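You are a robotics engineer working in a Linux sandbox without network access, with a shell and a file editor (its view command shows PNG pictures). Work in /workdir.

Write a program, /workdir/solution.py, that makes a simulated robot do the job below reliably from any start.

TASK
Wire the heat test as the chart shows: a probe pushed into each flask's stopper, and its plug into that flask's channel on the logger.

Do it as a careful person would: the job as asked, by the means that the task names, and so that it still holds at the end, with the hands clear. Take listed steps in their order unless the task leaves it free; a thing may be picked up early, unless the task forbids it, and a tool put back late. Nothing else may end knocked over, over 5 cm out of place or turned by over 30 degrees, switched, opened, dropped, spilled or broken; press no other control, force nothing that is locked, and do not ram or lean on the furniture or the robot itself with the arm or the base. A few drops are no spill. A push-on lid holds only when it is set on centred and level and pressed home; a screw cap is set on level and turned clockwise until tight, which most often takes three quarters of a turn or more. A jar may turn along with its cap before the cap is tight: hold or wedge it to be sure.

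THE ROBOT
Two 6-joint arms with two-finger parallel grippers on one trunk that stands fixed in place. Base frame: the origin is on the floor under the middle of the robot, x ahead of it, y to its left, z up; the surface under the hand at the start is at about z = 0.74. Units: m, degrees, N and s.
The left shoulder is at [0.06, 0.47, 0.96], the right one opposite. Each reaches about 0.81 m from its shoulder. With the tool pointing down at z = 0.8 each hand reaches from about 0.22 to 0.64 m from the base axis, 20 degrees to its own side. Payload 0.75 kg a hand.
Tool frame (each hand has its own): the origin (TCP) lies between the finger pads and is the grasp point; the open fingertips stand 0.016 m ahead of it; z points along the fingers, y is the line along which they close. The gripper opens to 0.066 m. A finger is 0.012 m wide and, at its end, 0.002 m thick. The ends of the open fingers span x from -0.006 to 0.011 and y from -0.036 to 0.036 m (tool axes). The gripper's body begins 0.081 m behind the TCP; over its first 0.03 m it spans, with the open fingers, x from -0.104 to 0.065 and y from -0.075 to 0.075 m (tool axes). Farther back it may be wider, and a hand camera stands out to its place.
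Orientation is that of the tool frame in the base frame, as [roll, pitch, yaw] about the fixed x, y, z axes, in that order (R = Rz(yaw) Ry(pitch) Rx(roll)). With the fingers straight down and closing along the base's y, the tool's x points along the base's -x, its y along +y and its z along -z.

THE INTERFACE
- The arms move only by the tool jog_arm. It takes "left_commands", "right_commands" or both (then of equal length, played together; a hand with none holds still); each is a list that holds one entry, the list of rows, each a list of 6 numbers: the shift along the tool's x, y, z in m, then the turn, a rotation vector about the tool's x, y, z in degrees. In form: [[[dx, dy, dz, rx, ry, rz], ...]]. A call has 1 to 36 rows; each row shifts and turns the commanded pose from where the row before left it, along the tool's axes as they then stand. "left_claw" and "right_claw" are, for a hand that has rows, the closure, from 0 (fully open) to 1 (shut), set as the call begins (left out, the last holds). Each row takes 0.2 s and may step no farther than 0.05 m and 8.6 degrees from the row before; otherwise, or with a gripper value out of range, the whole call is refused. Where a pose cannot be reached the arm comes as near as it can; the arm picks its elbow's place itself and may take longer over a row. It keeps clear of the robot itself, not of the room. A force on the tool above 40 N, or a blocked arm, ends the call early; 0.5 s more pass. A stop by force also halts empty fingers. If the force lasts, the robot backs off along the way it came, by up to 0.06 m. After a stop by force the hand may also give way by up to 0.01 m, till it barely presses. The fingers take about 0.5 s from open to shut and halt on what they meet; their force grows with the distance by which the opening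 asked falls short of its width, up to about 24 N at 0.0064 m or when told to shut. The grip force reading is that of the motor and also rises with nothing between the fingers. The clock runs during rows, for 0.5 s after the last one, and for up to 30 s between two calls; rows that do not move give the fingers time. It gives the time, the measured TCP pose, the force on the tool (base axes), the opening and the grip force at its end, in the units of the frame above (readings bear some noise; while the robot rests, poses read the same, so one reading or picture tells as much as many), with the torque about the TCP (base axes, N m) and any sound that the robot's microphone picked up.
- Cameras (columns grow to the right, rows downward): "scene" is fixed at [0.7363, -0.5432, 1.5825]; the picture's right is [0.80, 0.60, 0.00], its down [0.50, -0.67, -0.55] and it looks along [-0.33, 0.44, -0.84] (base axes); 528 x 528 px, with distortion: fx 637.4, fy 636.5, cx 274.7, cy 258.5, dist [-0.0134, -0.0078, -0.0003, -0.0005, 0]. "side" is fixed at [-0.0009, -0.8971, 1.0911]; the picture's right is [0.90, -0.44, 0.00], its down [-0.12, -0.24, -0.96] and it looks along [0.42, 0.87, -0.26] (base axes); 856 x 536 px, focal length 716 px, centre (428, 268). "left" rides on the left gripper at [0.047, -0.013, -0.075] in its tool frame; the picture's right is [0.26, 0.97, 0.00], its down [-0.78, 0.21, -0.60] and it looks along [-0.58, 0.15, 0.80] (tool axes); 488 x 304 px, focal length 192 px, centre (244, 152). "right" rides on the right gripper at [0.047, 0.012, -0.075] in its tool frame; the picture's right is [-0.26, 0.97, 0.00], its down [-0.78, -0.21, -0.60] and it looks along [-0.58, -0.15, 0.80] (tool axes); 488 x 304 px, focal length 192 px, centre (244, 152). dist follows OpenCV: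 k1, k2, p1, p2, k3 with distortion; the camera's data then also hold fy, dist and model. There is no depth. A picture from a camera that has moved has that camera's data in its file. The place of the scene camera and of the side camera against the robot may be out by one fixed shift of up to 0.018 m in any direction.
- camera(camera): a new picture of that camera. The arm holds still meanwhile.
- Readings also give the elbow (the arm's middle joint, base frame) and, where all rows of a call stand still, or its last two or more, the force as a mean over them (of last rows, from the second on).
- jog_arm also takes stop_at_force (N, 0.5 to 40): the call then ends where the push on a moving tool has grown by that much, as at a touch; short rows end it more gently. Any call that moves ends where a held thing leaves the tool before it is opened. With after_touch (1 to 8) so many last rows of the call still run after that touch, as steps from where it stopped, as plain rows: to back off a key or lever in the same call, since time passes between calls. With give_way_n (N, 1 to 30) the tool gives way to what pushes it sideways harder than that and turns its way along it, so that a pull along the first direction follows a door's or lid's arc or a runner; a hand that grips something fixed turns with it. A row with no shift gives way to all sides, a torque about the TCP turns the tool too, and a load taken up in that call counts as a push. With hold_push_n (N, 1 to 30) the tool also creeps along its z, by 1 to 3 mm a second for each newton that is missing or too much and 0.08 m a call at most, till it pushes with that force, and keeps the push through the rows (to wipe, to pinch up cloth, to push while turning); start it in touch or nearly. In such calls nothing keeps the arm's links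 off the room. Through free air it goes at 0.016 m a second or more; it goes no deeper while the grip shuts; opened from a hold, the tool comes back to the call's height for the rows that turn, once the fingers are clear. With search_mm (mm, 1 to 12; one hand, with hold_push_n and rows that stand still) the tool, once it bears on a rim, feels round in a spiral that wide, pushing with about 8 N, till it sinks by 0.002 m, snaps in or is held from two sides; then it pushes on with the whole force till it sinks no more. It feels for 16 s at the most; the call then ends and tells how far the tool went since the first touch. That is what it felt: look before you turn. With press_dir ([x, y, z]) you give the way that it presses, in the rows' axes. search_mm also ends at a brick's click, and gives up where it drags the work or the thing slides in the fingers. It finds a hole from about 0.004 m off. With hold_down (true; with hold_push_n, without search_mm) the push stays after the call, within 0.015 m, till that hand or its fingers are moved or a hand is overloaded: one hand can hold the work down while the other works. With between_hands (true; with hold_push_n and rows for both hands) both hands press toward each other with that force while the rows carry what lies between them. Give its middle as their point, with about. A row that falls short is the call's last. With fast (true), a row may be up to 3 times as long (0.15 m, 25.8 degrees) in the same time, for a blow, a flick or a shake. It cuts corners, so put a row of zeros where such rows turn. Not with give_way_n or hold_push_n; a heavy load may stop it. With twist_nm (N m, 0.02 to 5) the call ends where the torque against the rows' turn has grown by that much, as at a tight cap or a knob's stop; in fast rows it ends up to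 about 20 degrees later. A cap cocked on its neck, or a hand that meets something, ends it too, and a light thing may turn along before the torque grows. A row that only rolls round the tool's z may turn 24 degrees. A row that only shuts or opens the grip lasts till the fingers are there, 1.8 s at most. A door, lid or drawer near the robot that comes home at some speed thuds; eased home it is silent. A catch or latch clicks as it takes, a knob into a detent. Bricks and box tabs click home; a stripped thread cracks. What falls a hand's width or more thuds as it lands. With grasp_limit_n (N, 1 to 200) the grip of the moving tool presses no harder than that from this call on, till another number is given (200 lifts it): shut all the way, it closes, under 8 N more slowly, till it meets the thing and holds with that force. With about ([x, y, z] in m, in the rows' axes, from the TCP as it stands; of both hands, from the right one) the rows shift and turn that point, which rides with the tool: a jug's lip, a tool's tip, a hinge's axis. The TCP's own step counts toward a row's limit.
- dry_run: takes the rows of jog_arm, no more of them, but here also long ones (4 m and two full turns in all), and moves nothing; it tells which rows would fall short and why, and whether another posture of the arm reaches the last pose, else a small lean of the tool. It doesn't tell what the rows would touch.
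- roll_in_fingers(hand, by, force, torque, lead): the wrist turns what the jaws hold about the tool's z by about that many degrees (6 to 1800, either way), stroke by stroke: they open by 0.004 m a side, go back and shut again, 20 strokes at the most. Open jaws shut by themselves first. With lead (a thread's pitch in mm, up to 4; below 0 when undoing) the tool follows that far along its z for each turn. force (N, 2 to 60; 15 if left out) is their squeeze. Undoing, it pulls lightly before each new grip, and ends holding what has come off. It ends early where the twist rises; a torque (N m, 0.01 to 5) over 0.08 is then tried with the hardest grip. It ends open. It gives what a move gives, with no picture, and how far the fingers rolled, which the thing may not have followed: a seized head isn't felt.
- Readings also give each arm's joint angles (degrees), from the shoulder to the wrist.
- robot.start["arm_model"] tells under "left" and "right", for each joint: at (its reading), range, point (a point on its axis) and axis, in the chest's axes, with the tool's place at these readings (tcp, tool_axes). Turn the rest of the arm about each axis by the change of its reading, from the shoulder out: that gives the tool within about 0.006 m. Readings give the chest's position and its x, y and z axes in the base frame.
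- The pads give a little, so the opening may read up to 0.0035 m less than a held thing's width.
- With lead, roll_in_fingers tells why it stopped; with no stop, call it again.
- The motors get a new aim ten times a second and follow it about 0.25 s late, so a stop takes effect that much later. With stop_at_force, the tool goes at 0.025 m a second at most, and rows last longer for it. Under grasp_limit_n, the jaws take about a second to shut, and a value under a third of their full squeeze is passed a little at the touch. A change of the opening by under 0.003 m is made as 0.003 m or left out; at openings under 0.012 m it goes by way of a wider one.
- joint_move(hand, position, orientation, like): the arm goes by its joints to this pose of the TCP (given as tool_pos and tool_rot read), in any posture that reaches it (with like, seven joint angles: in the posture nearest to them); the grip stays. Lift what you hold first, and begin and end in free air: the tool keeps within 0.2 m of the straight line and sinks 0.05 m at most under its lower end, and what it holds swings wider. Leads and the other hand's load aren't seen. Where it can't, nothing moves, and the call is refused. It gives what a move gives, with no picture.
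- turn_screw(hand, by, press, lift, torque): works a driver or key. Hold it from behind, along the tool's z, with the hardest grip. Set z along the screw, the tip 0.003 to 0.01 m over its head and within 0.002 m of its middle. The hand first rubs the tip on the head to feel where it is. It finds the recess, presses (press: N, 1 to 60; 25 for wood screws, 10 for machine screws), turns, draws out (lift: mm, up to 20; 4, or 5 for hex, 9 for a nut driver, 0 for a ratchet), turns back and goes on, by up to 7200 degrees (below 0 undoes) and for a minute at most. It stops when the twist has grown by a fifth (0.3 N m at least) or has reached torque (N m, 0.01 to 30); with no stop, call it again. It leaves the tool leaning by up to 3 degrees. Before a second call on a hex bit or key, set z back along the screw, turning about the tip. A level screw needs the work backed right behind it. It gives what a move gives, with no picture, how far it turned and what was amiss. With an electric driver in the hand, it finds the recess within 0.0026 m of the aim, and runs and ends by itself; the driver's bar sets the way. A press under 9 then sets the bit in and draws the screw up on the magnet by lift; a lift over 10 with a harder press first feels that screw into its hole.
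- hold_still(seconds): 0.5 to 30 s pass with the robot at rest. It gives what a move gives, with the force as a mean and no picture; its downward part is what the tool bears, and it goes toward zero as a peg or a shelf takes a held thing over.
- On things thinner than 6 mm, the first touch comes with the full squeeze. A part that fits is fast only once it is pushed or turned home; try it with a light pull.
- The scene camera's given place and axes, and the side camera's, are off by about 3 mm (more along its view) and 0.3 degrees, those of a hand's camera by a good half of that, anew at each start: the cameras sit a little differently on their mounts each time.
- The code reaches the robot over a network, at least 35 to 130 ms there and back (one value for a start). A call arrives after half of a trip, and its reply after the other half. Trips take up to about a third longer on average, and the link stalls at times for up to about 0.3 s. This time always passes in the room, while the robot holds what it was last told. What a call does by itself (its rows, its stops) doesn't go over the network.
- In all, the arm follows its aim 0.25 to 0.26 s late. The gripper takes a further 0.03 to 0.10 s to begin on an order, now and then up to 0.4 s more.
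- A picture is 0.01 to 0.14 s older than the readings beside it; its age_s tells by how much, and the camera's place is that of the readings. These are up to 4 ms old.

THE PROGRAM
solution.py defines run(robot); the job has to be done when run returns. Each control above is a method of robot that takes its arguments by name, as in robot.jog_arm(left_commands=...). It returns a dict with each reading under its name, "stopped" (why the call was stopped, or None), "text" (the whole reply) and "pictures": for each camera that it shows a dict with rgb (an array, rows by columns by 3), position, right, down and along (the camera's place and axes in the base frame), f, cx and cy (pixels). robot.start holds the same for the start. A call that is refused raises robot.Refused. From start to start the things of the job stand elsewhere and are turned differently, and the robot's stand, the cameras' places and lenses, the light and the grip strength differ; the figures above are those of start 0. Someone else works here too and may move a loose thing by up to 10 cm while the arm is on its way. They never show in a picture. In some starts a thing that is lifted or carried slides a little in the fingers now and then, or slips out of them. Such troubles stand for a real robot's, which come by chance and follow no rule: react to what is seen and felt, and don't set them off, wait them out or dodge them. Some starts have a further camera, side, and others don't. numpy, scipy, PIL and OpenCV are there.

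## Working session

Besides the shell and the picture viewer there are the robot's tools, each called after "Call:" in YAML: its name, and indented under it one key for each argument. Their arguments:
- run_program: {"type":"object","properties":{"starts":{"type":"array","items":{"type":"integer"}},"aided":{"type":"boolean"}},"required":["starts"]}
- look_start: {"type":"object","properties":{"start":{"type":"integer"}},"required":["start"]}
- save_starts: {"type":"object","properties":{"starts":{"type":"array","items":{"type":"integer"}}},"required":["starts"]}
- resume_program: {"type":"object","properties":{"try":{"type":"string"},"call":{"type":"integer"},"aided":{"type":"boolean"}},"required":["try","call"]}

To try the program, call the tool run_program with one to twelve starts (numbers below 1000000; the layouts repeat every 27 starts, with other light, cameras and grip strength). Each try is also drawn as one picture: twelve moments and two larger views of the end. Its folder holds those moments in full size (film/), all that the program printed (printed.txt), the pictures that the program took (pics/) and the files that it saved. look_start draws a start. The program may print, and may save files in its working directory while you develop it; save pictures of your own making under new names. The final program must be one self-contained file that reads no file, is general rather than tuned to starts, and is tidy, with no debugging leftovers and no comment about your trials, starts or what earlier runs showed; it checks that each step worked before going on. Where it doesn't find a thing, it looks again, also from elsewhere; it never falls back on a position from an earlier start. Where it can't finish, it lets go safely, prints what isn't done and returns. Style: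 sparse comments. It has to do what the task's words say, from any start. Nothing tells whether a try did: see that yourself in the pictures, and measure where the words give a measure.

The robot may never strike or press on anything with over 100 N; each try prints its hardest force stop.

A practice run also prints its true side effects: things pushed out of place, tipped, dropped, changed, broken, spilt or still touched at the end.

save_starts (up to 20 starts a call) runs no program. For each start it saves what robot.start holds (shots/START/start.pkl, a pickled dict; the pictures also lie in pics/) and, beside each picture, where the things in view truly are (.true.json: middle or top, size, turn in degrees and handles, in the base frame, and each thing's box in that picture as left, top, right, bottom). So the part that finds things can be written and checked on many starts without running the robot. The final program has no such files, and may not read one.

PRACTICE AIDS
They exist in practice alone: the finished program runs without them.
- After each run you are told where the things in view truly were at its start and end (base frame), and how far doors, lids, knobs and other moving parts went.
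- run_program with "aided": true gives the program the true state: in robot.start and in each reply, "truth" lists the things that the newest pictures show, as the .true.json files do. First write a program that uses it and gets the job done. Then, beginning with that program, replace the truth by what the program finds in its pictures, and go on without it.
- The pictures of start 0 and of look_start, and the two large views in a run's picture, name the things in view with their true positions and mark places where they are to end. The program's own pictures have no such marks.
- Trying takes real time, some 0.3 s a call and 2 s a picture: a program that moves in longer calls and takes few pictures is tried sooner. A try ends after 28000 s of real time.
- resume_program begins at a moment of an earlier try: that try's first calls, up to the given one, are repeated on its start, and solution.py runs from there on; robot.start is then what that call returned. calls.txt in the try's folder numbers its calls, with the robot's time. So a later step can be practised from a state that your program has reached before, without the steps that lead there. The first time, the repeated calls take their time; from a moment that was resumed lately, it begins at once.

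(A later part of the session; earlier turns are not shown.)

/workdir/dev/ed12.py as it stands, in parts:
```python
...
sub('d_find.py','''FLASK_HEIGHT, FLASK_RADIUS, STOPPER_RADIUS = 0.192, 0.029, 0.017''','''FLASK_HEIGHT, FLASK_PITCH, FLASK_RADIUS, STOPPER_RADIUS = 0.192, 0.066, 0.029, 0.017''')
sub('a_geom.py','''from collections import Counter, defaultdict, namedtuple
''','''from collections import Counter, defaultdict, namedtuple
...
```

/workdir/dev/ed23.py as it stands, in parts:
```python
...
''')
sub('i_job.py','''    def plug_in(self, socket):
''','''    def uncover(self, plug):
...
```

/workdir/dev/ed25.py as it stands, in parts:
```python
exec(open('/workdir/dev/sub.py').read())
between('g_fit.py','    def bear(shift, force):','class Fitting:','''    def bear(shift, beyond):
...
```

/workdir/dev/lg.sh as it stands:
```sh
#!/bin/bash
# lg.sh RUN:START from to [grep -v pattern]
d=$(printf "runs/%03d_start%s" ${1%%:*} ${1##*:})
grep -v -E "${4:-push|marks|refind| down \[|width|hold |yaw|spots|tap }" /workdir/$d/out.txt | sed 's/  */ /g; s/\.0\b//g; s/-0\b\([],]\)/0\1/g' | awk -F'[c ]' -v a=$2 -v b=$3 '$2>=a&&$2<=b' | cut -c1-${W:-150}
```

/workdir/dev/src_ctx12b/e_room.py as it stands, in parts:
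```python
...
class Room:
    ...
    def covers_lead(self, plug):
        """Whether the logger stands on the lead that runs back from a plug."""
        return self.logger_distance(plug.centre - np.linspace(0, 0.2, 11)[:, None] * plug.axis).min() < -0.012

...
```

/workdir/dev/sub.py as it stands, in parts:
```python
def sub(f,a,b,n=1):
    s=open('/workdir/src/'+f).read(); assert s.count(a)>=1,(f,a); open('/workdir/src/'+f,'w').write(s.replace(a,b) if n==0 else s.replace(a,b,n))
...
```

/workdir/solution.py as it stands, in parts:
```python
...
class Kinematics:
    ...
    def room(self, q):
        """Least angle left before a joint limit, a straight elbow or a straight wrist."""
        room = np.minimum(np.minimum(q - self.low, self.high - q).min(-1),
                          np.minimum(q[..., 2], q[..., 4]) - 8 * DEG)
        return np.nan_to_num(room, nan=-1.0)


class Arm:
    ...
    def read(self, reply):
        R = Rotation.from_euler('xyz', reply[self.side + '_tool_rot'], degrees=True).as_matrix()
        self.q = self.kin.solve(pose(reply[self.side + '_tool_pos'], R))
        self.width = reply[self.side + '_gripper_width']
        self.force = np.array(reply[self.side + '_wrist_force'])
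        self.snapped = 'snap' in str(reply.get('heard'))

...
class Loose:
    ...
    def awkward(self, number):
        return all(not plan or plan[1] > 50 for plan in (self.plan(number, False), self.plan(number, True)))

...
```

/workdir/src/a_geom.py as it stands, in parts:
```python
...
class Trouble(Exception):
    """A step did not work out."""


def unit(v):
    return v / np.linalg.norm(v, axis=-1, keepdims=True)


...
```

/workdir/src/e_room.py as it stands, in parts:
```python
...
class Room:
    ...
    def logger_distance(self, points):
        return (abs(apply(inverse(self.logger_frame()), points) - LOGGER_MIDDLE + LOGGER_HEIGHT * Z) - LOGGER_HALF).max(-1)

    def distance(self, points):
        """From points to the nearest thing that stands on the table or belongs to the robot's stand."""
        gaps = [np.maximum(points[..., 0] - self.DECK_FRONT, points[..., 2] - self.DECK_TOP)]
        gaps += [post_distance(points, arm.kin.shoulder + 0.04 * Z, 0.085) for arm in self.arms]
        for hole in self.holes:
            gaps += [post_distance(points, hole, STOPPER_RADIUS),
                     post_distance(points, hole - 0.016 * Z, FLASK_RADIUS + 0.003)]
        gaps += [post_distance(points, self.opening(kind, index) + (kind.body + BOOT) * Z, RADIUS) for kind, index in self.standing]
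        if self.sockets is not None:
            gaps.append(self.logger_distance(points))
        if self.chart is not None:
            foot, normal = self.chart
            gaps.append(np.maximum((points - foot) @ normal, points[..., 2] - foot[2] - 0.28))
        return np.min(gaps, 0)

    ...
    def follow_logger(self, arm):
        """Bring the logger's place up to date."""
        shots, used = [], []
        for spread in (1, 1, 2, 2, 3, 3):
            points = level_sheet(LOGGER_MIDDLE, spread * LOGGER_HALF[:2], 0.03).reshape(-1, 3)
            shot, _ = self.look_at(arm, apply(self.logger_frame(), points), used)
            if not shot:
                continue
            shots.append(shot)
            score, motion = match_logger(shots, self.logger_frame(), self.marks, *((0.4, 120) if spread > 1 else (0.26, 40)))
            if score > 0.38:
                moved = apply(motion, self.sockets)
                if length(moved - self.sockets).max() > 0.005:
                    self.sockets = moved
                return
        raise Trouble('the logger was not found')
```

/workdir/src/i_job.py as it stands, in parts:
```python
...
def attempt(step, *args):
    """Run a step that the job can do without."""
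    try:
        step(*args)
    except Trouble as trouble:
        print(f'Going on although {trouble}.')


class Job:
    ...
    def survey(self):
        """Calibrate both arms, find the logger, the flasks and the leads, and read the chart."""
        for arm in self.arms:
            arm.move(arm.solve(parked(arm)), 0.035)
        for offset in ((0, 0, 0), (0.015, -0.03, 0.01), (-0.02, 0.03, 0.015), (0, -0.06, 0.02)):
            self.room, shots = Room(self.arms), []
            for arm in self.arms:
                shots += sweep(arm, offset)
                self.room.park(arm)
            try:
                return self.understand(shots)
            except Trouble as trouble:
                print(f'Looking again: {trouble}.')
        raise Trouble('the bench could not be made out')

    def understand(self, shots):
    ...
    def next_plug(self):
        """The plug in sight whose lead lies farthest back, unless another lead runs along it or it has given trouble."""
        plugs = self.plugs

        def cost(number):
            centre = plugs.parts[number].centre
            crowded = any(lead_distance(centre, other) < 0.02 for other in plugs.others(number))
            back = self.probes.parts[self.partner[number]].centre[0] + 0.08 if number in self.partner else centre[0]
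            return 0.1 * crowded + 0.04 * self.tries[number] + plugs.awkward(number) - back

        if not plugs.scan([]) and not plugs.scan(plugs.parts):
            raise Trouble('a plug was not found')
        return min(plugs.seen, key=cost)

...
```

```bash
cd /workdir && ls runs | grep -E "start(5|32|59|86|113)$"; W=130 dev/lg.sh 41:86 56 1500 'push|aim|tap|marks|pin|hold |refind|spots|carry|down|width|tilts|chamfer|mouth|tip moved|plans|yaw|over' | grep -v "logger 0\.[0-9]* \[-*[0-9]\. -*[0-9]\.\] " | head -90
```

```text
023_start5
024_start5
025_start5
026_start5
027_start5
028_start5
029_start5
030_start5
035_start59
041_start86
043_start113
044_start113
045_start113
046_start113
047_start113
048_start113
049_start113
050_start113
[c56 p26] calibration 5056 2355 0.1488054934101557 
[c56 p26] [[ 0.2248 0.02 -0.0149 -1.1909 0.4092 0.3419 0.0547 0.0516 -0.0567 -0.902 -0.2563 -1.909 0.0757 -0.1091 -0.0576]
[c56 p26] socket row 0.4878569
[c56 p26] holes [0.174, 0.174, 0.168, 0.163, 0.154, 0.092, 0.065, 0.058]
[c56 p26] chart [0.98 0.97 0.98 0.98 0.99] 0.22 0.33
[c56 p26] table 0.7398904261052592 wiring [[0, 1, 2, 3, 5], [3, 1, 4, 0, 2]] [[[0.299, 0.285], [0.261, 0.404], [0.36, 0.369], [0.4
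[c58 p27] scan probe 1 looks; {0: [0, 1], 1: [0, 0], 2: [0, 0], 3: [0, -1], 4: [0, 0]} 5
[c62 p29] scan plug 1 looks; {0: [0, 0], 1: [0, 0], 2: [0, -1], 3: [0, 0], 4: [0, 0]} 5
[c62 p29] == grasp plug 4 [ 0.4995 -0.3291] [ 0.06 -1. ] [20. 0. 0.]
[c72 p31] lay plug 4 [ 0.4 -0.38] [ 0.26 -0.97] True
[c85 p32] scan plug 1 looks; {0: [0, 0], 1: [-1, 0], 2: [0, 0], 3: [0, -1], 4: [0, 5]} 5
[c85 p32] == grasp plug 4 [ 0.4005 -0.3749] [-0.09 -1. ] [40. 0. 0.]
[c105 p36] scan probe 2 looks; {0: [0, 0], 1: [0, 0], 2: [0, 0], 3: [7, -87], 4: [0, 0]} 5
[c108 p37] scan probe 1 looks; {0: [0, 0], 1: [0, 1], 2: [0, 1], 3: [-2, -27], 4: [0, 1]} 5
[c108 p37] partner {4: 3}
[c112 p39] scan probe 1 looks; {0: [0, 0], 1: [0, 0], 2: [0, 0], 3: [0, -1], 4: [0, 0]} 5
[c112 p39] == grasp probe 3 [0.4636 0.2031] [-0.06 1. ] [43. 21. -6.]
[c115 p40] Trying again with the plug for socket 1: a probe is not where it was.
[c115 p40] lay plug 4 [ 0.32 -0.36] [ 0. -1.] True
[c128 p41] scan probe 1 looks; {0: [1, -1], 1: [1, -2], 2: [0, -1], 3: [25, -8], 4: [0, -1]} 5
[c131 p42] logger 0.82 [-18. -28.] -2
[c133 p43] scan plug 1 looks; {0: [0, 1], 1: [0, 0], 2: [0, 1], 3: [0, 1], 4: [-3, 4]} 5
[c133 p43] == grasp plug 1 [ 0.3953 -0.2404] [-0.01 -1. ] [40. 0. 0.]
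[c146 p46] scan probe 1 looks; {0: [-1, 1], 1: [0, 1], 2: [0, 1], 3: [-1, 1], 4: [1, -25]} 5
[c146 p46] partner {4: 3, 1: 4}
[c150 p48] scan probe 1 looks; {0: [0, 0], 1: [0, 1], 2: [0, 0], 3: [0, 0], 4: [0, 0]} 5
[c150 p48] == grasp probe 4 [0.3996 0.3571] [-0.01 1. ] [43. 0. 0.]
[c176 p53] logger 0.57 [ 6. -2.] -2
[c176 p53] logger 0.39 [-10. 0.] -2
[c212 p55] seat True 1.3
[c269 p63] seat True 1
[c274 p65] scan probe 1 looks; {0: [0, -1], 1: [0, -1], 2: [-1, -1], 3: [0, -1]} 4
[c276 p66] logger 0.78 [ 2. -2.] 0
[c278 p67] scan plug 1 looks; {0: [0, -1], 2: [0, -1], 3: [0, -1], 4: [-4, -1]} 4
[c278 p67] == grasp plug 4 [ 0.3122 -0.3574] [-0.38 -0.93] [43. 0. 0.]
[c292 p71] scan probe 1 looks; {0: [0, 0], 1: [0, 0], 2: [0, 0], 3: [-1, 0]} 4
[c299 p74] scan probe 3 looks; {0: [1, 0], 1: [0, 0], 2: [2, 0], 3: [0, -44]} 4
[c302 p75] scan probe 1 looks; {0: [0, 0], 1: [0, 0], 2: [0, 1], 3: [-6, -35]} 4
[c302 p75] == grasp probe 3 [0.4814 0.1173] [0.33 0.95] [43. 21. -6.]
[c338 p80] logger 0.11 [ 6. 16.] -4
[c338 p80] logger 0.12 [-10. 2.] 2
[c338 p80] logger 0.11 [ 48. -42.] 6
[c338 p80] Trying again with the plug for socket 2: the logger has moved.
[c338 p80] lay probe 3 [0.4 0.34] [0.26 0.97] 0.47
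[c345 p80] lay plug 4 [ 0.32 -0.28] [ 0. -1.] True
[c357 p81] scan probe 1 looks; {0: [0, 1], 1: [0, 0], 2: [2, 0], 3: [-6, -36]} 4
[c360 p82] logger 0.13 [-66. 20.] 24
[c362 p83] logger 0.13 [-64. 20.] 26
[c364 p84] logger 0.69 [-36. 102.] -64
[c368 p86] scan plug 2 looks; {0: [-52, 18], 2: [0, 1], 3: [0, -1], 4: [-4, -6]} 4
[c368 p86] == grasp plug 2 [ 0.2622 -0.3396] [-0.07 -1. ] [43. 0. 0.]
[c382 p89] scan probe 1 looks; {0: [0, -25], 1: [0, 0], 2: [0, 0], 3: [0, 0]} 4
[c382 p89] partner {4: 3, 1: 4, 2: 0}
[c386 p91] scan probe 1 looks; {0: [0, -1], 1: [0, 0], 2: [0, 0], 3: [1, 0]} 4
[c386 p91] == grasp probe 0 [0.2983 0.2591] [0.08 1. ] [43. 0. 0.]
[c459 p98] seat True 0.5
[c513 p104] seat True 1
[c515 p105] scan probe 1 looks; {1: [-1, 0], 2: [-1, 0], 3: [-2, 0]} 3
[c519 p107] scan plug 1 looks; {0: [0, -1], 3: [0, 1], 4: [0, 0]} 3
[c519 p107] == grasp plug 3 [ 0.2528 -0.2441] [-0.03 -1. ] [43. 8. 0.]
[c534 p110] scan probe 1 looks; {1: [2, -27], 2: [0, 0], 3: [0, 0]} 3
[c534 p110] partner {4: 3, 1: 4, 2: 0, 3: 1}
[c538 p112] scan probe 1 looks; {1: [0, 0], 2: [0, 0], 3: [0, 0]} 3
[c538 p112] == grasp probe 1 [0.2619 0.3772] [0.02 1. ] [43. 0. 6.]
[c600 p119] seat True 0.3
[c664 p125] seat True 1.5
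[c669 p127] scan probe 1 looks; {2: [0, 0], 3: [0, -1]} 2
[c673 p129] scan plug 1 looks; {0: [1, 0], 4: [1, -1]} 2
[c673 p129] == grasp plug 4 [ 0.3167 -0.2873] [ 0.01 -1. ] [43. 0. 0.]
[c687 p133] scan probe 1 looks; {2: [0, 0], 3: [0, 0]} 2
[c687 p133] == grasp probe 3 [0.3925 0.3039] [-0.26 0.97] [43. 0. 0.]
[c752 p140] seat True -0.5
[c807 p146] seat True 0.8
[c826 p151] scan probe 1 looks; {2: [0, 0]} 1
[c830 p153] scan plug 1 looks; {0: [-1, -3]} 1
[c830 p153] == grasp plug 0 [ 0.3033 -0.2664] [-0.36 -0.93] [43. 0. 6.]
[c840 p155] partner {4: 3, 1: 4, 2: 0, 3: 1, 0: 2}
[c844 p157] scan probe 1 looks; {2: [0, -4]} 1
[c844 p157] == grasp probe 2 [0.3628 0.3661] [0.04 1. ] [43. 0. 0.]
[c873 p162] logger 0.36 [-14. 4.] -10
[c873 p162] logger 0.31 [-12. 8.] -10
[c873 p162] logger 0.33 [-16. -2.] -10
[c873 p162] Trying again with the plug for socket 6: the logger has moved.
[c873 p162] lay probe 2 [0.36 0.42] [0. 1.] 0.49
[c880 p162] lay plug 0 [ 0.3 -0.32] [-0.26 -0.97] True
[c893 p164] scan probe 2 looks; {2: [-14, -119]} 1
[c896 p165] logger 0.67 [-14. 4.] -8
[c898 p166] scan plug 1 looks; {0: [-12, -1]} 1
[c898 p166] == grasp plug 0 [ 0.2879 -0.3212] [ 0.13 -0.99] [43. 0. 0.]
[c911 p170] scan probe 1 looks; {2: [1, 0]} 1
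```

View /workdir/runs/041_start86/film.png

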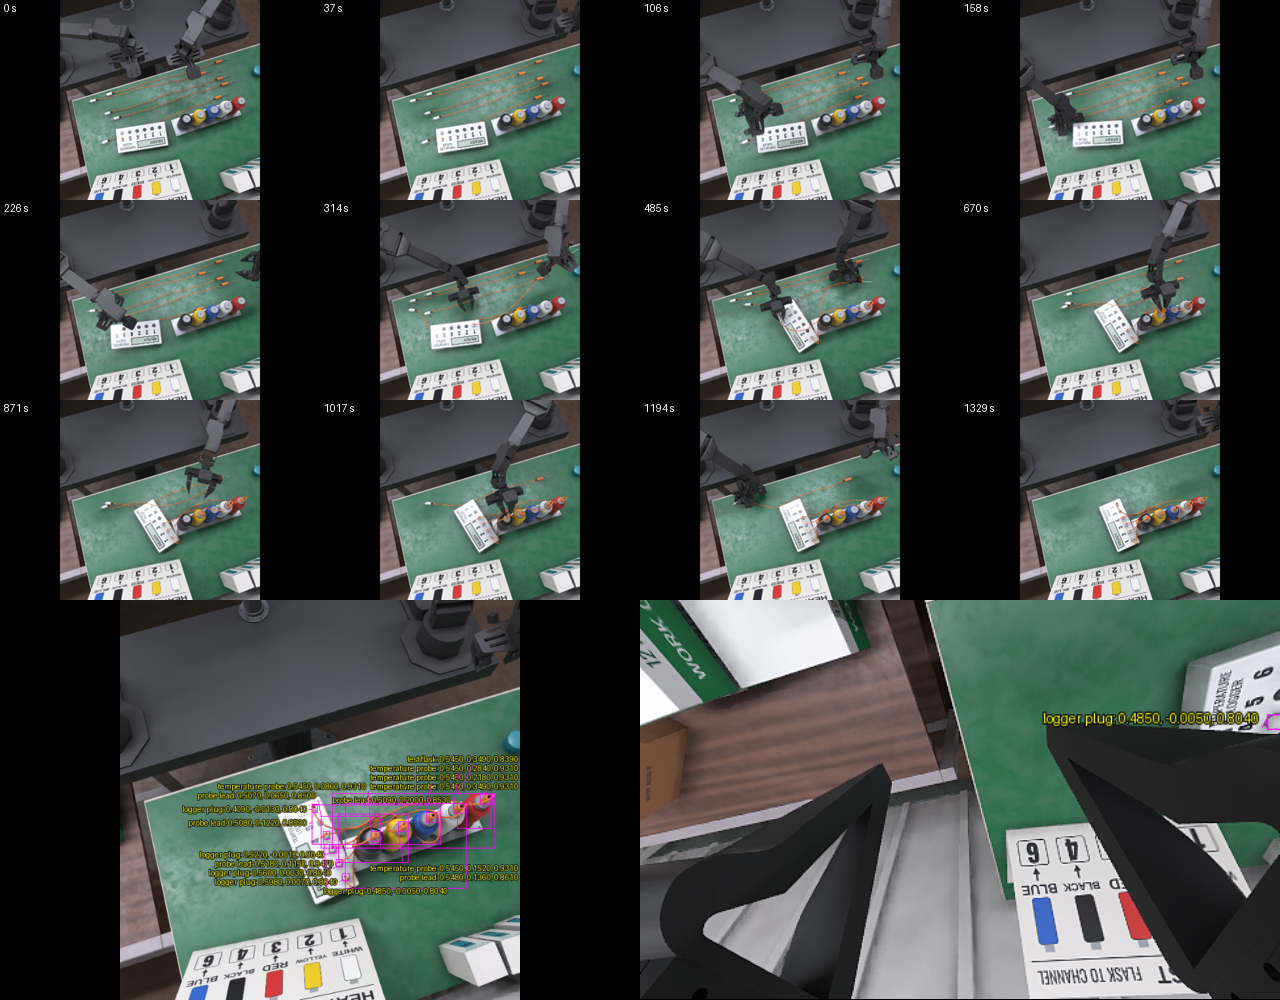

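```bash
cd /workdir && diff dev/src_ctx12a/e_room.py dev/src_ctx12b/e_room.py; cat dev/t40.py; ls shots | tr '\n' ' '; ls runs | sed 's/.*start//' | sort -n | uniq | tr '\n' ' '
```

```text
71a72,75
>     def covers_lead(self, plug):
>         """Whether the logger stands on the lead that runs back from a plug."""
>         return self.logger_distance(plug.centre - np.linspace(0, 0.2, 11)[:, None] * plug.axis).min() < -0.012
> 
exec(open('/workdir/dev/off.py').read())
for d in sys.argv[1:]:
    r=Replay(d); job=Job(r); t=time.time()
    try:
        job.survey(); print(d,'holes',len(job.room.holes),np.round(length(np.diff(job.room.holes,axis=0)),4),round(time.time()-t))
        job.wire()
    except End as e: print('end',e)
0 1 10 11 12 13 14 15 16 17 18 19 2 20 21 22 23 24 25 26 3 4 5 6 7 8 9 0 1 2 3 4 5 6 7 8 9 10 11 15 20 21 23 39 40 41 43 44 45 46 48 49 51 52 53 54 55 56 57 58 59 60 61 62 63 64 65 69 74 77 81 82 83 84 85 86 87 88 89 93 94 95 97 98 99 100 101 102 103 105 106 107 111 113 124 126 127 128 129 130 132 133 134 151 153 154 155 160 178 182 209 236 
```

```bash
cd /workdir && for d in runs/03[5-9]_* runs/04[0-2]_*; do echo "$(basename $d) calls=$(grep -c . $d/calls.txt) $(grep -E '\] (Trying|Looking|Going|Not done|All leads|Traceback|Nothing)' $d/out.txt | sed -E 's/\[c[0-9]+ p[0-9]+\] //; s/Trying again with the (plug|probe) for socket ([0-9]): /\1\2:/; s/All leads.*/OK/' | cut -c1-48 | tr '\n' '|' | cut -c1-230)"; done
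```

```text
035_start111 calls=988 plug3:a lead has caught on something.|OK|
035_start59 calls=1099 plug1:the logger has moved.|Not done: the probe for socket 4.|
035_start64 calls=866 OK|
035_start65 calls=929 OK|
035_start69 calls=807 OK|
035_start74 calls=913 probe4:the opening for a probe is out of reach.|OK|
035_start77 calls=992 OK|
035_start83 calls=786 OK|
035_start85 calls=895 probe4:a probe did not find its opening.|OK|
035_start93 calls=816 OK|
036_start81 calls=1013 OK|
036_start87 calls=882 OK|
036_start89 calls=802 OK|
036_start94 calls=841 Looking again: 5 entries were seen on the chart,|OK|
036_start95 calls=842 OK|
036_start97 calls=1377 plug1:a probe has slipped out.|probe1:the left arm was stopped (stopped in row |Going on although a probe has slipped out.|probe1:a probe lies where it cannot be gripped.|probe1:a probe lies where it cannot be gripped.|probe1:a pr
036_start98 calls=816 probe4:a probe did not find its opening.|OK|
037_start74 calls=728 Traceback (most recent call last):|
038_start74 calls=744 OK|
039_start100 calls=197 Traceback (most recent call last):|
039_start101 calls=694 Going on although no free way for the left hand.|Going on although no free way for the left hand.|Traceback (most recent call last):|
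039_start102 calls=198 Traceback (most recent call last):|
039_start103 calls=289 Traceback (most recent call last):|
039_start105 calls=216 Traceback (most recent call last):|
039_start106 calls=271 plug1:the fingers did not close on a probe alone|Traceback (most recent call last):|
039_start107 calls=224 Traceback (most recent call last):|
039_start124 calls=228 Traceback (most recent call last):|
039_start99 calls=255 Traceback (most recent call last):|
040_start126 calls=867 OK|
040_start127 calls=934 probe4:a probe did not find its opening.|OK|
040_start128 calls=969 probe4:the opening for a probe is out of reach.|probe4:the opening for a probe is out of reach.|probe4:the opening for a probe is out of reach.|probe4:the opening for a probe is out of reach.|probe4:the opening for a probe is out 
040_start129 calls=791 OK|
040_start130 calls=787 OK|
040_start132 calls=781 OK|
040_start133 calls=877 plug1:the fingers did not close on a probe alone|plug6:a plug is not where it was.|OK|
040_start134 calls=862 probe4:a probe went past its opening.|OK|
040_start151 calls=923 OK|
041_start155 calls=1316 plug1:the fingers did not close on a probe alone|plug3:the fingers did not close on a probe alone|plug3:a plug is not where it was.|plug3:the left arm was stopped (stopped in row 1|plug3:the left arm was stopped (stopped in row 5|
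041_start182 calls=1500 plug1:the fingers did not close on a probe alone|plug3:a probe was not found.|plug4:a probe was not found.|probe4:a probe did not find its opening.|probe4:a probe did not find its opening.|plug6:a probe is not where it was.|Traceb
041_start86 calls=1033 plug1:a probe is not where it was.|plug2:the logger has moved.|plug6:the logger has moved.|OK|
042_start153 calls=896 OK|
042_start154 calls=1011 probe6:a probe did not find its opening.|OK|
042_start160 calls=943 OK|
042_start178 calls=817 OK|
042_start209 calls=921 OK|
042_start236 calls=985 Looking again: the chart was not clearly legible|OK|
```

```bash
cd /workdir && cat > dev/ed26.py <<'EOF'
exec(open('/workdir/dev/sub.py').read())
sub('e_room.py','''    def distance(self, points):
''','''    def covers_lead(self, plug):
        """Whether the logger stands on the lead that runs back from a plug."""
        return self.logger_distance(plug.centre - np.linspace(0, 0.2, 11)[:, None] * plug.axis).min() < -0.012

    def distance(self, points):
''')
sub('e_room.py','if score > 0.38:','if score > 0.3:')
sub('i_job.py','''        """The plug in sight whose lead lies farthest back, unless another lead runs along it or it has given trouble."""
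''','''        """The plug in sight whose lead lies farthest back, unless it is crowded or has given trouble.

        A lead under the logger may drag it round, so it is kept for the last socket, which stays in reach.
        """
''')
sub('i_job.py','''            return 0.1 * crowded + 0.04 * self.tries[number] + plugs.awkward(number) - back
''','''            covered = self.room.covers_lead(plugs.parts[number])
            return 0.1 * crowded + 0.5 * covered + 0.04 * self.tries[number] + plugs.awkward(number) - back
''')
sub('a_geom.py','''    """A step did not work out."""

''','''    """A step did not work out."""


TROUBLES = Trouble, ValueError, IndexError, cv2.error  # an odd picture can also break a fit

''')
sub('i_job.py','''        step(*args)
    except Trouble as trouble:''','''        step(*args)
    except TROUBLES as trouble:''')
sub('i_job.py','''                return self.understand(shots)
            except Trouble as trouble:''','''                return self.understand(shots)
            except TROUBLES as trouble:''')
sub('i_job.py','''                break
            except Trouble as trouble:''','''                break
            except TROUBLES as trouble:''')
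EOF
python3 dev/ed26.py && python3 build.py dev && python3 -c "import ast;ast.parse(open('solution.py').read())"
```

```text
(no output)
```

Call:
run_program:
  starts: [140,167]

```text
start 140: the program ran to its end; ended at 1739 s after 1231 calls; force stops 2, the hardest at 44 N; side effects: none; picture: runs/051_start140/film.png
truly, at the start (base frame, m): probe lead middle [0.262, 0.08, 0.743]; temperature probe middle [0.262, 0.424, 0.747], turned 0.0 degrees; logger plug middle [0.257, -0.243, 0.747], turned 180.0 degrees; probe lead middle [0.284, -0.027, 0.743]; temperature probe middle [0.301, 0.305, 0.747], turned -3.0 degrees; logger plug middle [0.266, -0.337, 0.747], turned 177.0 degrees; probe lead middle [0.361, 0.045, 0.743]; temperature probe middle [0.361, 0.389, 0.747], turned 0.0 degrees; logger plug middle [0.359, -0.278, 0.747], turned 180.0 degrees; probe lead middle [0.401, 0.071, 0.743]; temperature probe middle [0.4, 0.403, 0.747], turned 0.0 degrees; logger plug middle [0.399, -0.24, 0.747], turned 180.0 degrees; probe lead middle [0.485, -0.004, 0.742]; temperature probe middle [0.459, 0.339, 0.747], turned 4.0 degrees; logger plug middle [0.502, -0.327, 0.747], turned -176.0 degrees; test flask middle [0.545, 0.152, 0.839], turned -90.0 degrees
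truly, at the end (base frame, m): probe lead middle [0.5, 0.07, 0.848]; temperature probe middle [0.545, 0.086, 0.931], turned 19.0 degrees; logger plug middle [0.412, 0.001, 0.807], turned 90.0 degrees; probe lead middle [0.511, 0.173, 0.858]; temperature probe middle [0.545, 0.351, 0.931], turned 29.0 degrees; logger plug middle [0.45, 0.005, 0.807], turned 83.0 degrees; probe lead middle [0.541, 0.071, 0.845]; temperature probe middle [0.545, 0.152, 0.931], turned 20.0 degrees; logger plug middle [0.488, 0.008, 0.807], turned 82.0 degrees; probe lead middle [0.535, 0.137, 0.854]; temperature probe middle [0.545, 0.284, 0.931], turned 29.0 degrees; logger plug middle [0.526, 0.011, 0.807], turned 46.0 degrees; probe lead middle [0.466, 0.145, 0.842]; temperature probe middle [0.545, 0.218, 0.931], turned -146.0 degrees; logger plug middle [0.336, -0.005, 0.806], turned -55.0 degrees; test flask middle [0.545, 0.351, 0.839], turned -90.0 degrees
[c698 p124] Trying again with the plug for socket 6: the right arm was stopped (stopped in row 6 (right hand): the force on the to
[c734 p134] Trying again with the plug for socket 6: a probe is not where it was.
[c787 p147] Trying again with the plug for socket 6: the fingers did not close on a probe alone.
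[c856 p160] Trying again with the plug for socket 6: the logger has moved.
[c918 p172] Trying again with the plug for socket 6: the logger has moved.
[c929 p172] Going on although the right arm was stopped (stopped in row 3 (right hand): the force on the tool passed its limit at 
[c993 p185] Trying again with the plug for socket 6: the logger has moved.
[c1067 p198] Trying again with the

start 167: the program ran to its end; ended at 2538 s after 1389 calls; force stops 1, the hardest at 50 N; side effects: heat lead probe on the floor; heat lead plug on the floor; picture: runs/051_start167/film.png
truly, at the start (base frame, m): probe lead middle [0.262, 0.08, 0.743]; temperature probe middle [0.262, 0.424, 0.747], turned 0.0 degrees; logger plug middle [0.257, -0.243, 0.747], turned 180.0 degrees; probe lead middle [0.284, -0.027, 0.743]; temperature probe middle [0.301, 0.305, 0.747], turned -3.0 degrees; logger plug middle [0.266, -0.337, 0.747], turned 177.0 degrees; probe lead middle [0.361, 0.045, 0.743]; temperature probe middle [0.361, 0.389, 0.747], turned 0.0 degrees; logger plug middle [0.359, -0.278, 0.747], turned 180.0 degrees; probe lead middle [0.402, 0.071, 0.743]; temperature probe middle [0.4, 0.403, 0.747], turned 0.0 degrees; logger plug middle [0.399, -0.24, 0.747], turned 180.0 degrees; probe lead middle [0.485, -0.004, 0.742]; temperature probe middle [0.459, 0.339, 0.747], turned 4.0 degrees; logger plug middle [0.502, -0.327, 0.747], turned -176.0 degrees; test flask middle [0.545, 0.152, 0.839], turned -90.0 degrees
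truly, at the end (base frame, m): probe lead middle [0.5, 0.0, 0.854]; temperature probe middle [0.546, 0.086, 0.931], turned 23.0 degrees; logger plug middle [0.45, -0.174, 0.804], turned 140.0 degrees; probe lead middle [0.517, 0.109, 0.917]; temperature probe middle [0.545, 0.35, 0.931], turned 32.0 degrees; logger plug middle [0.465, -0.139, 0.804], turned 144.0 degrees; probe lead middle [0.514, 0.072, 0.851]; temperature probe middle [0.545, 0.152, 0.931], turned 17.0 degrees; logger plug middle [0.481, -0.104, 0.804], turned 143.0 degrees; probe lead middle [0.522, 0.136, 0.847]; temperature probe middle [0.545, 0.283, 0.931], turned 24.0 degrees; logger plug middle [0.496, -0.07, 0.804], turned 155.0 degrees; probe lead middle [0.246, -0.25, 0.005]; temperature probe middle [0.222, -0.26, 0.008], turned 143.0 degrees; logger plug middle [0.09, -0.299, 0.009], turned -179.0 degrees; test flask middle [0.545, 0.35, 0.839], turned -90.0 degrees
[c713 p131] Trying again with the plug for socket 6: the right arm was stopped (stopped in row 3 (right hand): the force on the to
[c816 p165] Trying again with the plug for socket 6: a probe was not found.
[c887 p196] Trying again with the plug for socket 6: a plug was not found.
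[c1000 p247] Trying again with the plug for socket 6: a plug was not found.
[c1104 p293] Trying again with the plug for socket 6: a plug was not found.
[c1220 p345] Trying again with the plug for socket 6: a plug was not found.
[c1329 p393] Trying again with the plug for socket 6: a plug was not found.
[c1387 p421] Trying again with the plug for socket 6: a plug was not found.
[c1389 p421] Not done: the plug for so
```

```bash
cd /workdir && W=170 dev/lg.sh 51:140 660 1240 'push|aim|tap|marks|pin|hold |refind|spots|tilts|chamfer|mouth|tip moved|plans|yaw|over|carry' | head -110
```

```text
[c662 p114] seat True 0.8
[c673 p117] width 0.0012
[c681 p119] scan probe 1 looks; {4: [0, 0]} 1
[c683 p120] logger 0.77 [2. 2.] 0
[c687 p122] scan plug 2 looks; {3: [-1, 1]} 1
[c687 p122] == grasp plug 3 [ 0.4993 -0.3277] [ 0.03 -1. ] [20. 0. 0.]
[c695 p124] down [0.7 0.8 0.1] [1. 0.8 2.3]
[c696 p124] width 0.0133
[c697 p124] lay plug 3 [ 0.4 -0.38] [ 0.26 -0.97] True
[c698 p124] Trying again with the plug for socket 6: the right arm was stopped (stopped in row 6 (right hand): the force on the tool passed its limit at 40 N (the reading
[c698 p124] lay plug 3 [ 0.36 -0.32] [ 0. -1.] True
[c709 p126] scan probe 2 looks; {4: [31, -48]} 1
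[c712 p127] logger 0.7 [-16. -22.] -4
[c714 p128] scan plug 1 looks; {3: [-2, -3]} 1
[c714 p128] == grasp plug 3 [ 0.358 -0.3228] [-0.5 -0.87] [40. 0. 6.]
[c723 p130] down [ 0.3 -1. -0.4] [-3.1 -1.9 2.5]
[c724 p130] width 0.0129
[c725 p130] partner {2: 3, 0: 2, 1: 0, 4: 1, 3: 4}
[c729 p132] scan probe 1 looks; {4: [-26, 1]} 1
[c729 p132] == grasp probe 4 [0.4632 0.2717] [-0.08 1. ] [ 0. 20. 0.]
[c734 p134] Trying again with the plug for socket 6: a probe is not where it was.
[c735 p134] lay plug 3 [ 0.32 -0.26] [ 0. -1.] True
[c751 p137] scan probe 3 looks; {4: [-210, -121]} 1
[c754 p138] logger 0.68 [-24. 8.] -14
[c756 p139] scan plug 1 looks; {3: [-13, -8]} 1
[c756 p139] == grasp plug 3 [ 0.3072 -0.268 ] [-0.13 -0.99] [43. 0. 0.]
[c765 p141] down [1. 0.6 0.4] [-3.4 -4. 2.9]
[c766 p141] width 0.0129
[c776 p145] scan probe 3 looks; {4: [46, -184]} 1
[c776 p145] == grasp probe 4 [ 0.3007 -0.0348] [-0.55 -0.83] [43. 0. 0.]
[c786 p147] down [-0.6 -1.6 5.9] [-1.9 3.5 2.4]
[c787 p147] width 0
[c787 p147] Trying again with the plug for socket 6: the fingers did not close on a probe alone.
[c789 p147] lay plug 3 [ 0.34 -0.18] [ 0.26 -0.97] True
[c805 p149] scan probe 2 looks; {4: [36, -17]} 1
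[c808 p150] logger 0.74 [-8. 2.] -4
[c810 p151] scan plug 1 looks; {3: [-11, 0]} 1
[c810 p151] == grasp plug 3 [ 0.3295 -0.1796] [-0.02 -1. ] [43. 0. 0.]
[c819 p153] down [-0.2 -0.5 0.7] [-3.1 -4.9 2.8]
[c820 p153] width 0.0129
[c827 p155] scan probe 1 looks; {4: [-12, -13]} 1
[c827 p155] == grasp probe 4 [ 0.3256 -0.0634] [-0.71 -0.71] [43. 0. 6.]
[c834 p157] down [ 0.2 0.8 -0.8] [-1.8 2.7 2.7]
[c835 p157] width 0.0133
[c856 p160] logger 0.1 [-2. -8.] -10
[c856 p160] logger 0.09 [-6. 10.] 6
[c856 p160] logger 0.11 [-10. -14.] -8
[c856 p160] Trying again with the plug for socket 6: the logger has moved.
[c856 p160] lay probe 4 [0.32 0.28] [0. 1.] 0.5
[c863 p160] lay plug 3 [ 0.28 -0.14] [-0.5 -0.87] True
[c875 p161] scan probe 1 looks; {4: [-23, -14]} 1
[c878 p162] logger 0.67 [-32. -4.] -30
[c880 p163] scan plug 1 looks; {3: [5, 19]} 1
[c880 p163] == grasp plug 3 [ 0.2847 -0.1207] [-0.37 -0.93] [43. 0. 0.]
[c887 p165] down [0.5 0.6 0.5] [-4.5 -7.3 2.5]
[c888 p165] width 0.0133
[c894 p167] scan probe 1 looks; {4: [0, 0]} 1
[c894 p167] == grasp probe 4 [0.2972 0.2663] [-0.01 1. ] [43. 0. 0.]
[c901 p169] down [ 0.7 -1.2 -0.2] [ 0.3 -1.9 1.4]
[c902 p169] width 0.0129
[c918 p172] logger 0.07 [10. 12.] -2
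[c918 p172] logger 0.06 [-40. -28.] -2
[c918 p172] logger 0.06 [-14. 12.] -10
[c918 p172] Trying again with the plug for socket 6: the logger has moved.
[c918 p172] lay probe 4 [0.32 0.36] [0. 1.] 0.52
[c926 p172] lay plug 3 [ 0.32 -0.08] [ 0.5 -0.87] True
[c929 p172] Going on although the right arm was stopped (stopped in row 3 (right hand): the force on the tool passed its limit at 44 N (the readings are from after the st
[c929 p172] lay plug 3 [ 0.32 -0.38] [ 0. -1.] True
[c946 p174] scan probe 2 looks; {4: [-9, -129]} 1
[c949 p175] logger 0.72 [-22. -28.] 16
[c951 p176] scan plug 1 looks; {3: [-4, -7]} 1
[c951 p176] == grasp plug 3 [ 0.3156 -0.3875] [ 0.49 -0.87] [43. 0. 0.]
[c959 p178] down [ 0.3 0.1 -1.1] [-1.8 -0.7 2.6]
[c960 p178] width 0.0137
[c965 p180] scan probe 1 looks; {4: [0, 0]} 1
[c965 p180] == grasp probe 4 [0.3104 0.2311] [-0.01 1. ] [43. 0. 0.]
[c974 p182] down [ 0.9 0.6 -1.1] [ 1.9 -6. -4.3]
[c975 p182] width 0.0133
[c993 p185] logger 0.13 [-60. 44.] -10
[c993 p185] logger 0.17 [-60. 48.] -10
[c993 p185] logger 0.11 [-6. 2.] -10
[c993 p185] Trying again with the plug for socket 6: the logger has moved.
[c993 p185] lay probe 4 [0.38 0.32] [0. 1.] 0.51
[c1000 p185] lay plug 3 [ 0.48 -0.38] [ 0. -1.] True
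[c1015 p187] scan probe 2 looks; {4: [-33, -156]} 1
[c1018 p188] logger 0.66 [-44. 24.] -24
[c1020 p189] scan plug 1 looks; {3: [0, 10]} 1
[c1020 p189] == grasp plug 3 [ 0.4795 -0.37 ] [-0.51 -0.86] [43. 0. 0.]
[c1029 p191] down [-0.2 -0.6 -0.3] [ 5.5 1.5 -1. ]
[c1030 p191] width 0.0129
[c1035 p193] scan probe 1 looks; {4: [0, 0]} 1
[c1035 p193] == grasp probe 4 [0.3466 0.1645] [0.13 0.99] [43. 0. 0.]
[c1044 p195] down [ 0.8 -0.5 -1.1] [ 1.9 -3. -1.7]
[c1045 p195] width 0.0129
[c1067 p198] logger 0.2 [-40. 36.] -10
[c1067 p198] logger 0.19 [-40. 42.] -10
[c1067 p198] logger 0.17 [-42. 28.] -10
[c1067 p198] Trying again with the plug for socket 6: the logger has moved.
[c1067 p198] lay probe 4 [0.38 0.4 ] [0. 1.] 0.5
[c1074 p198] lay plug 3 [ 0.46 -0.38] [ 0. -1.] True
[c1087 p200] scan probe 2 looks; {4: [-31, -208]} 1
[c1090 p201] logger 0.73 [-30. 28.] -16
[c1092 p202] scan plug 1 looks; {3: [-1, 1]} 1
[c1092 p202] == grasp plug 3 [ 0.4594 -0.3789] [-0.42 -0.91] [43. 0. 0.]
[c1100 p204] down [-0.2 -0.9 -0.3] [-5.8 -2.3 3.4]
[c1101 p204] width 0.0133
[c1106 p206] scan probe 1 looks; {4: [-1, 1]} 1
[c1106 p206] == grasp probe 4 [0.3487 0.1922] [0.35 0.94] [43. 0. -6.]
[c1118 p208] down [ 0.5 -0.4 0.5] [-1.1 2.9 1.8]
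[c1119 p208] width 0.0137
```

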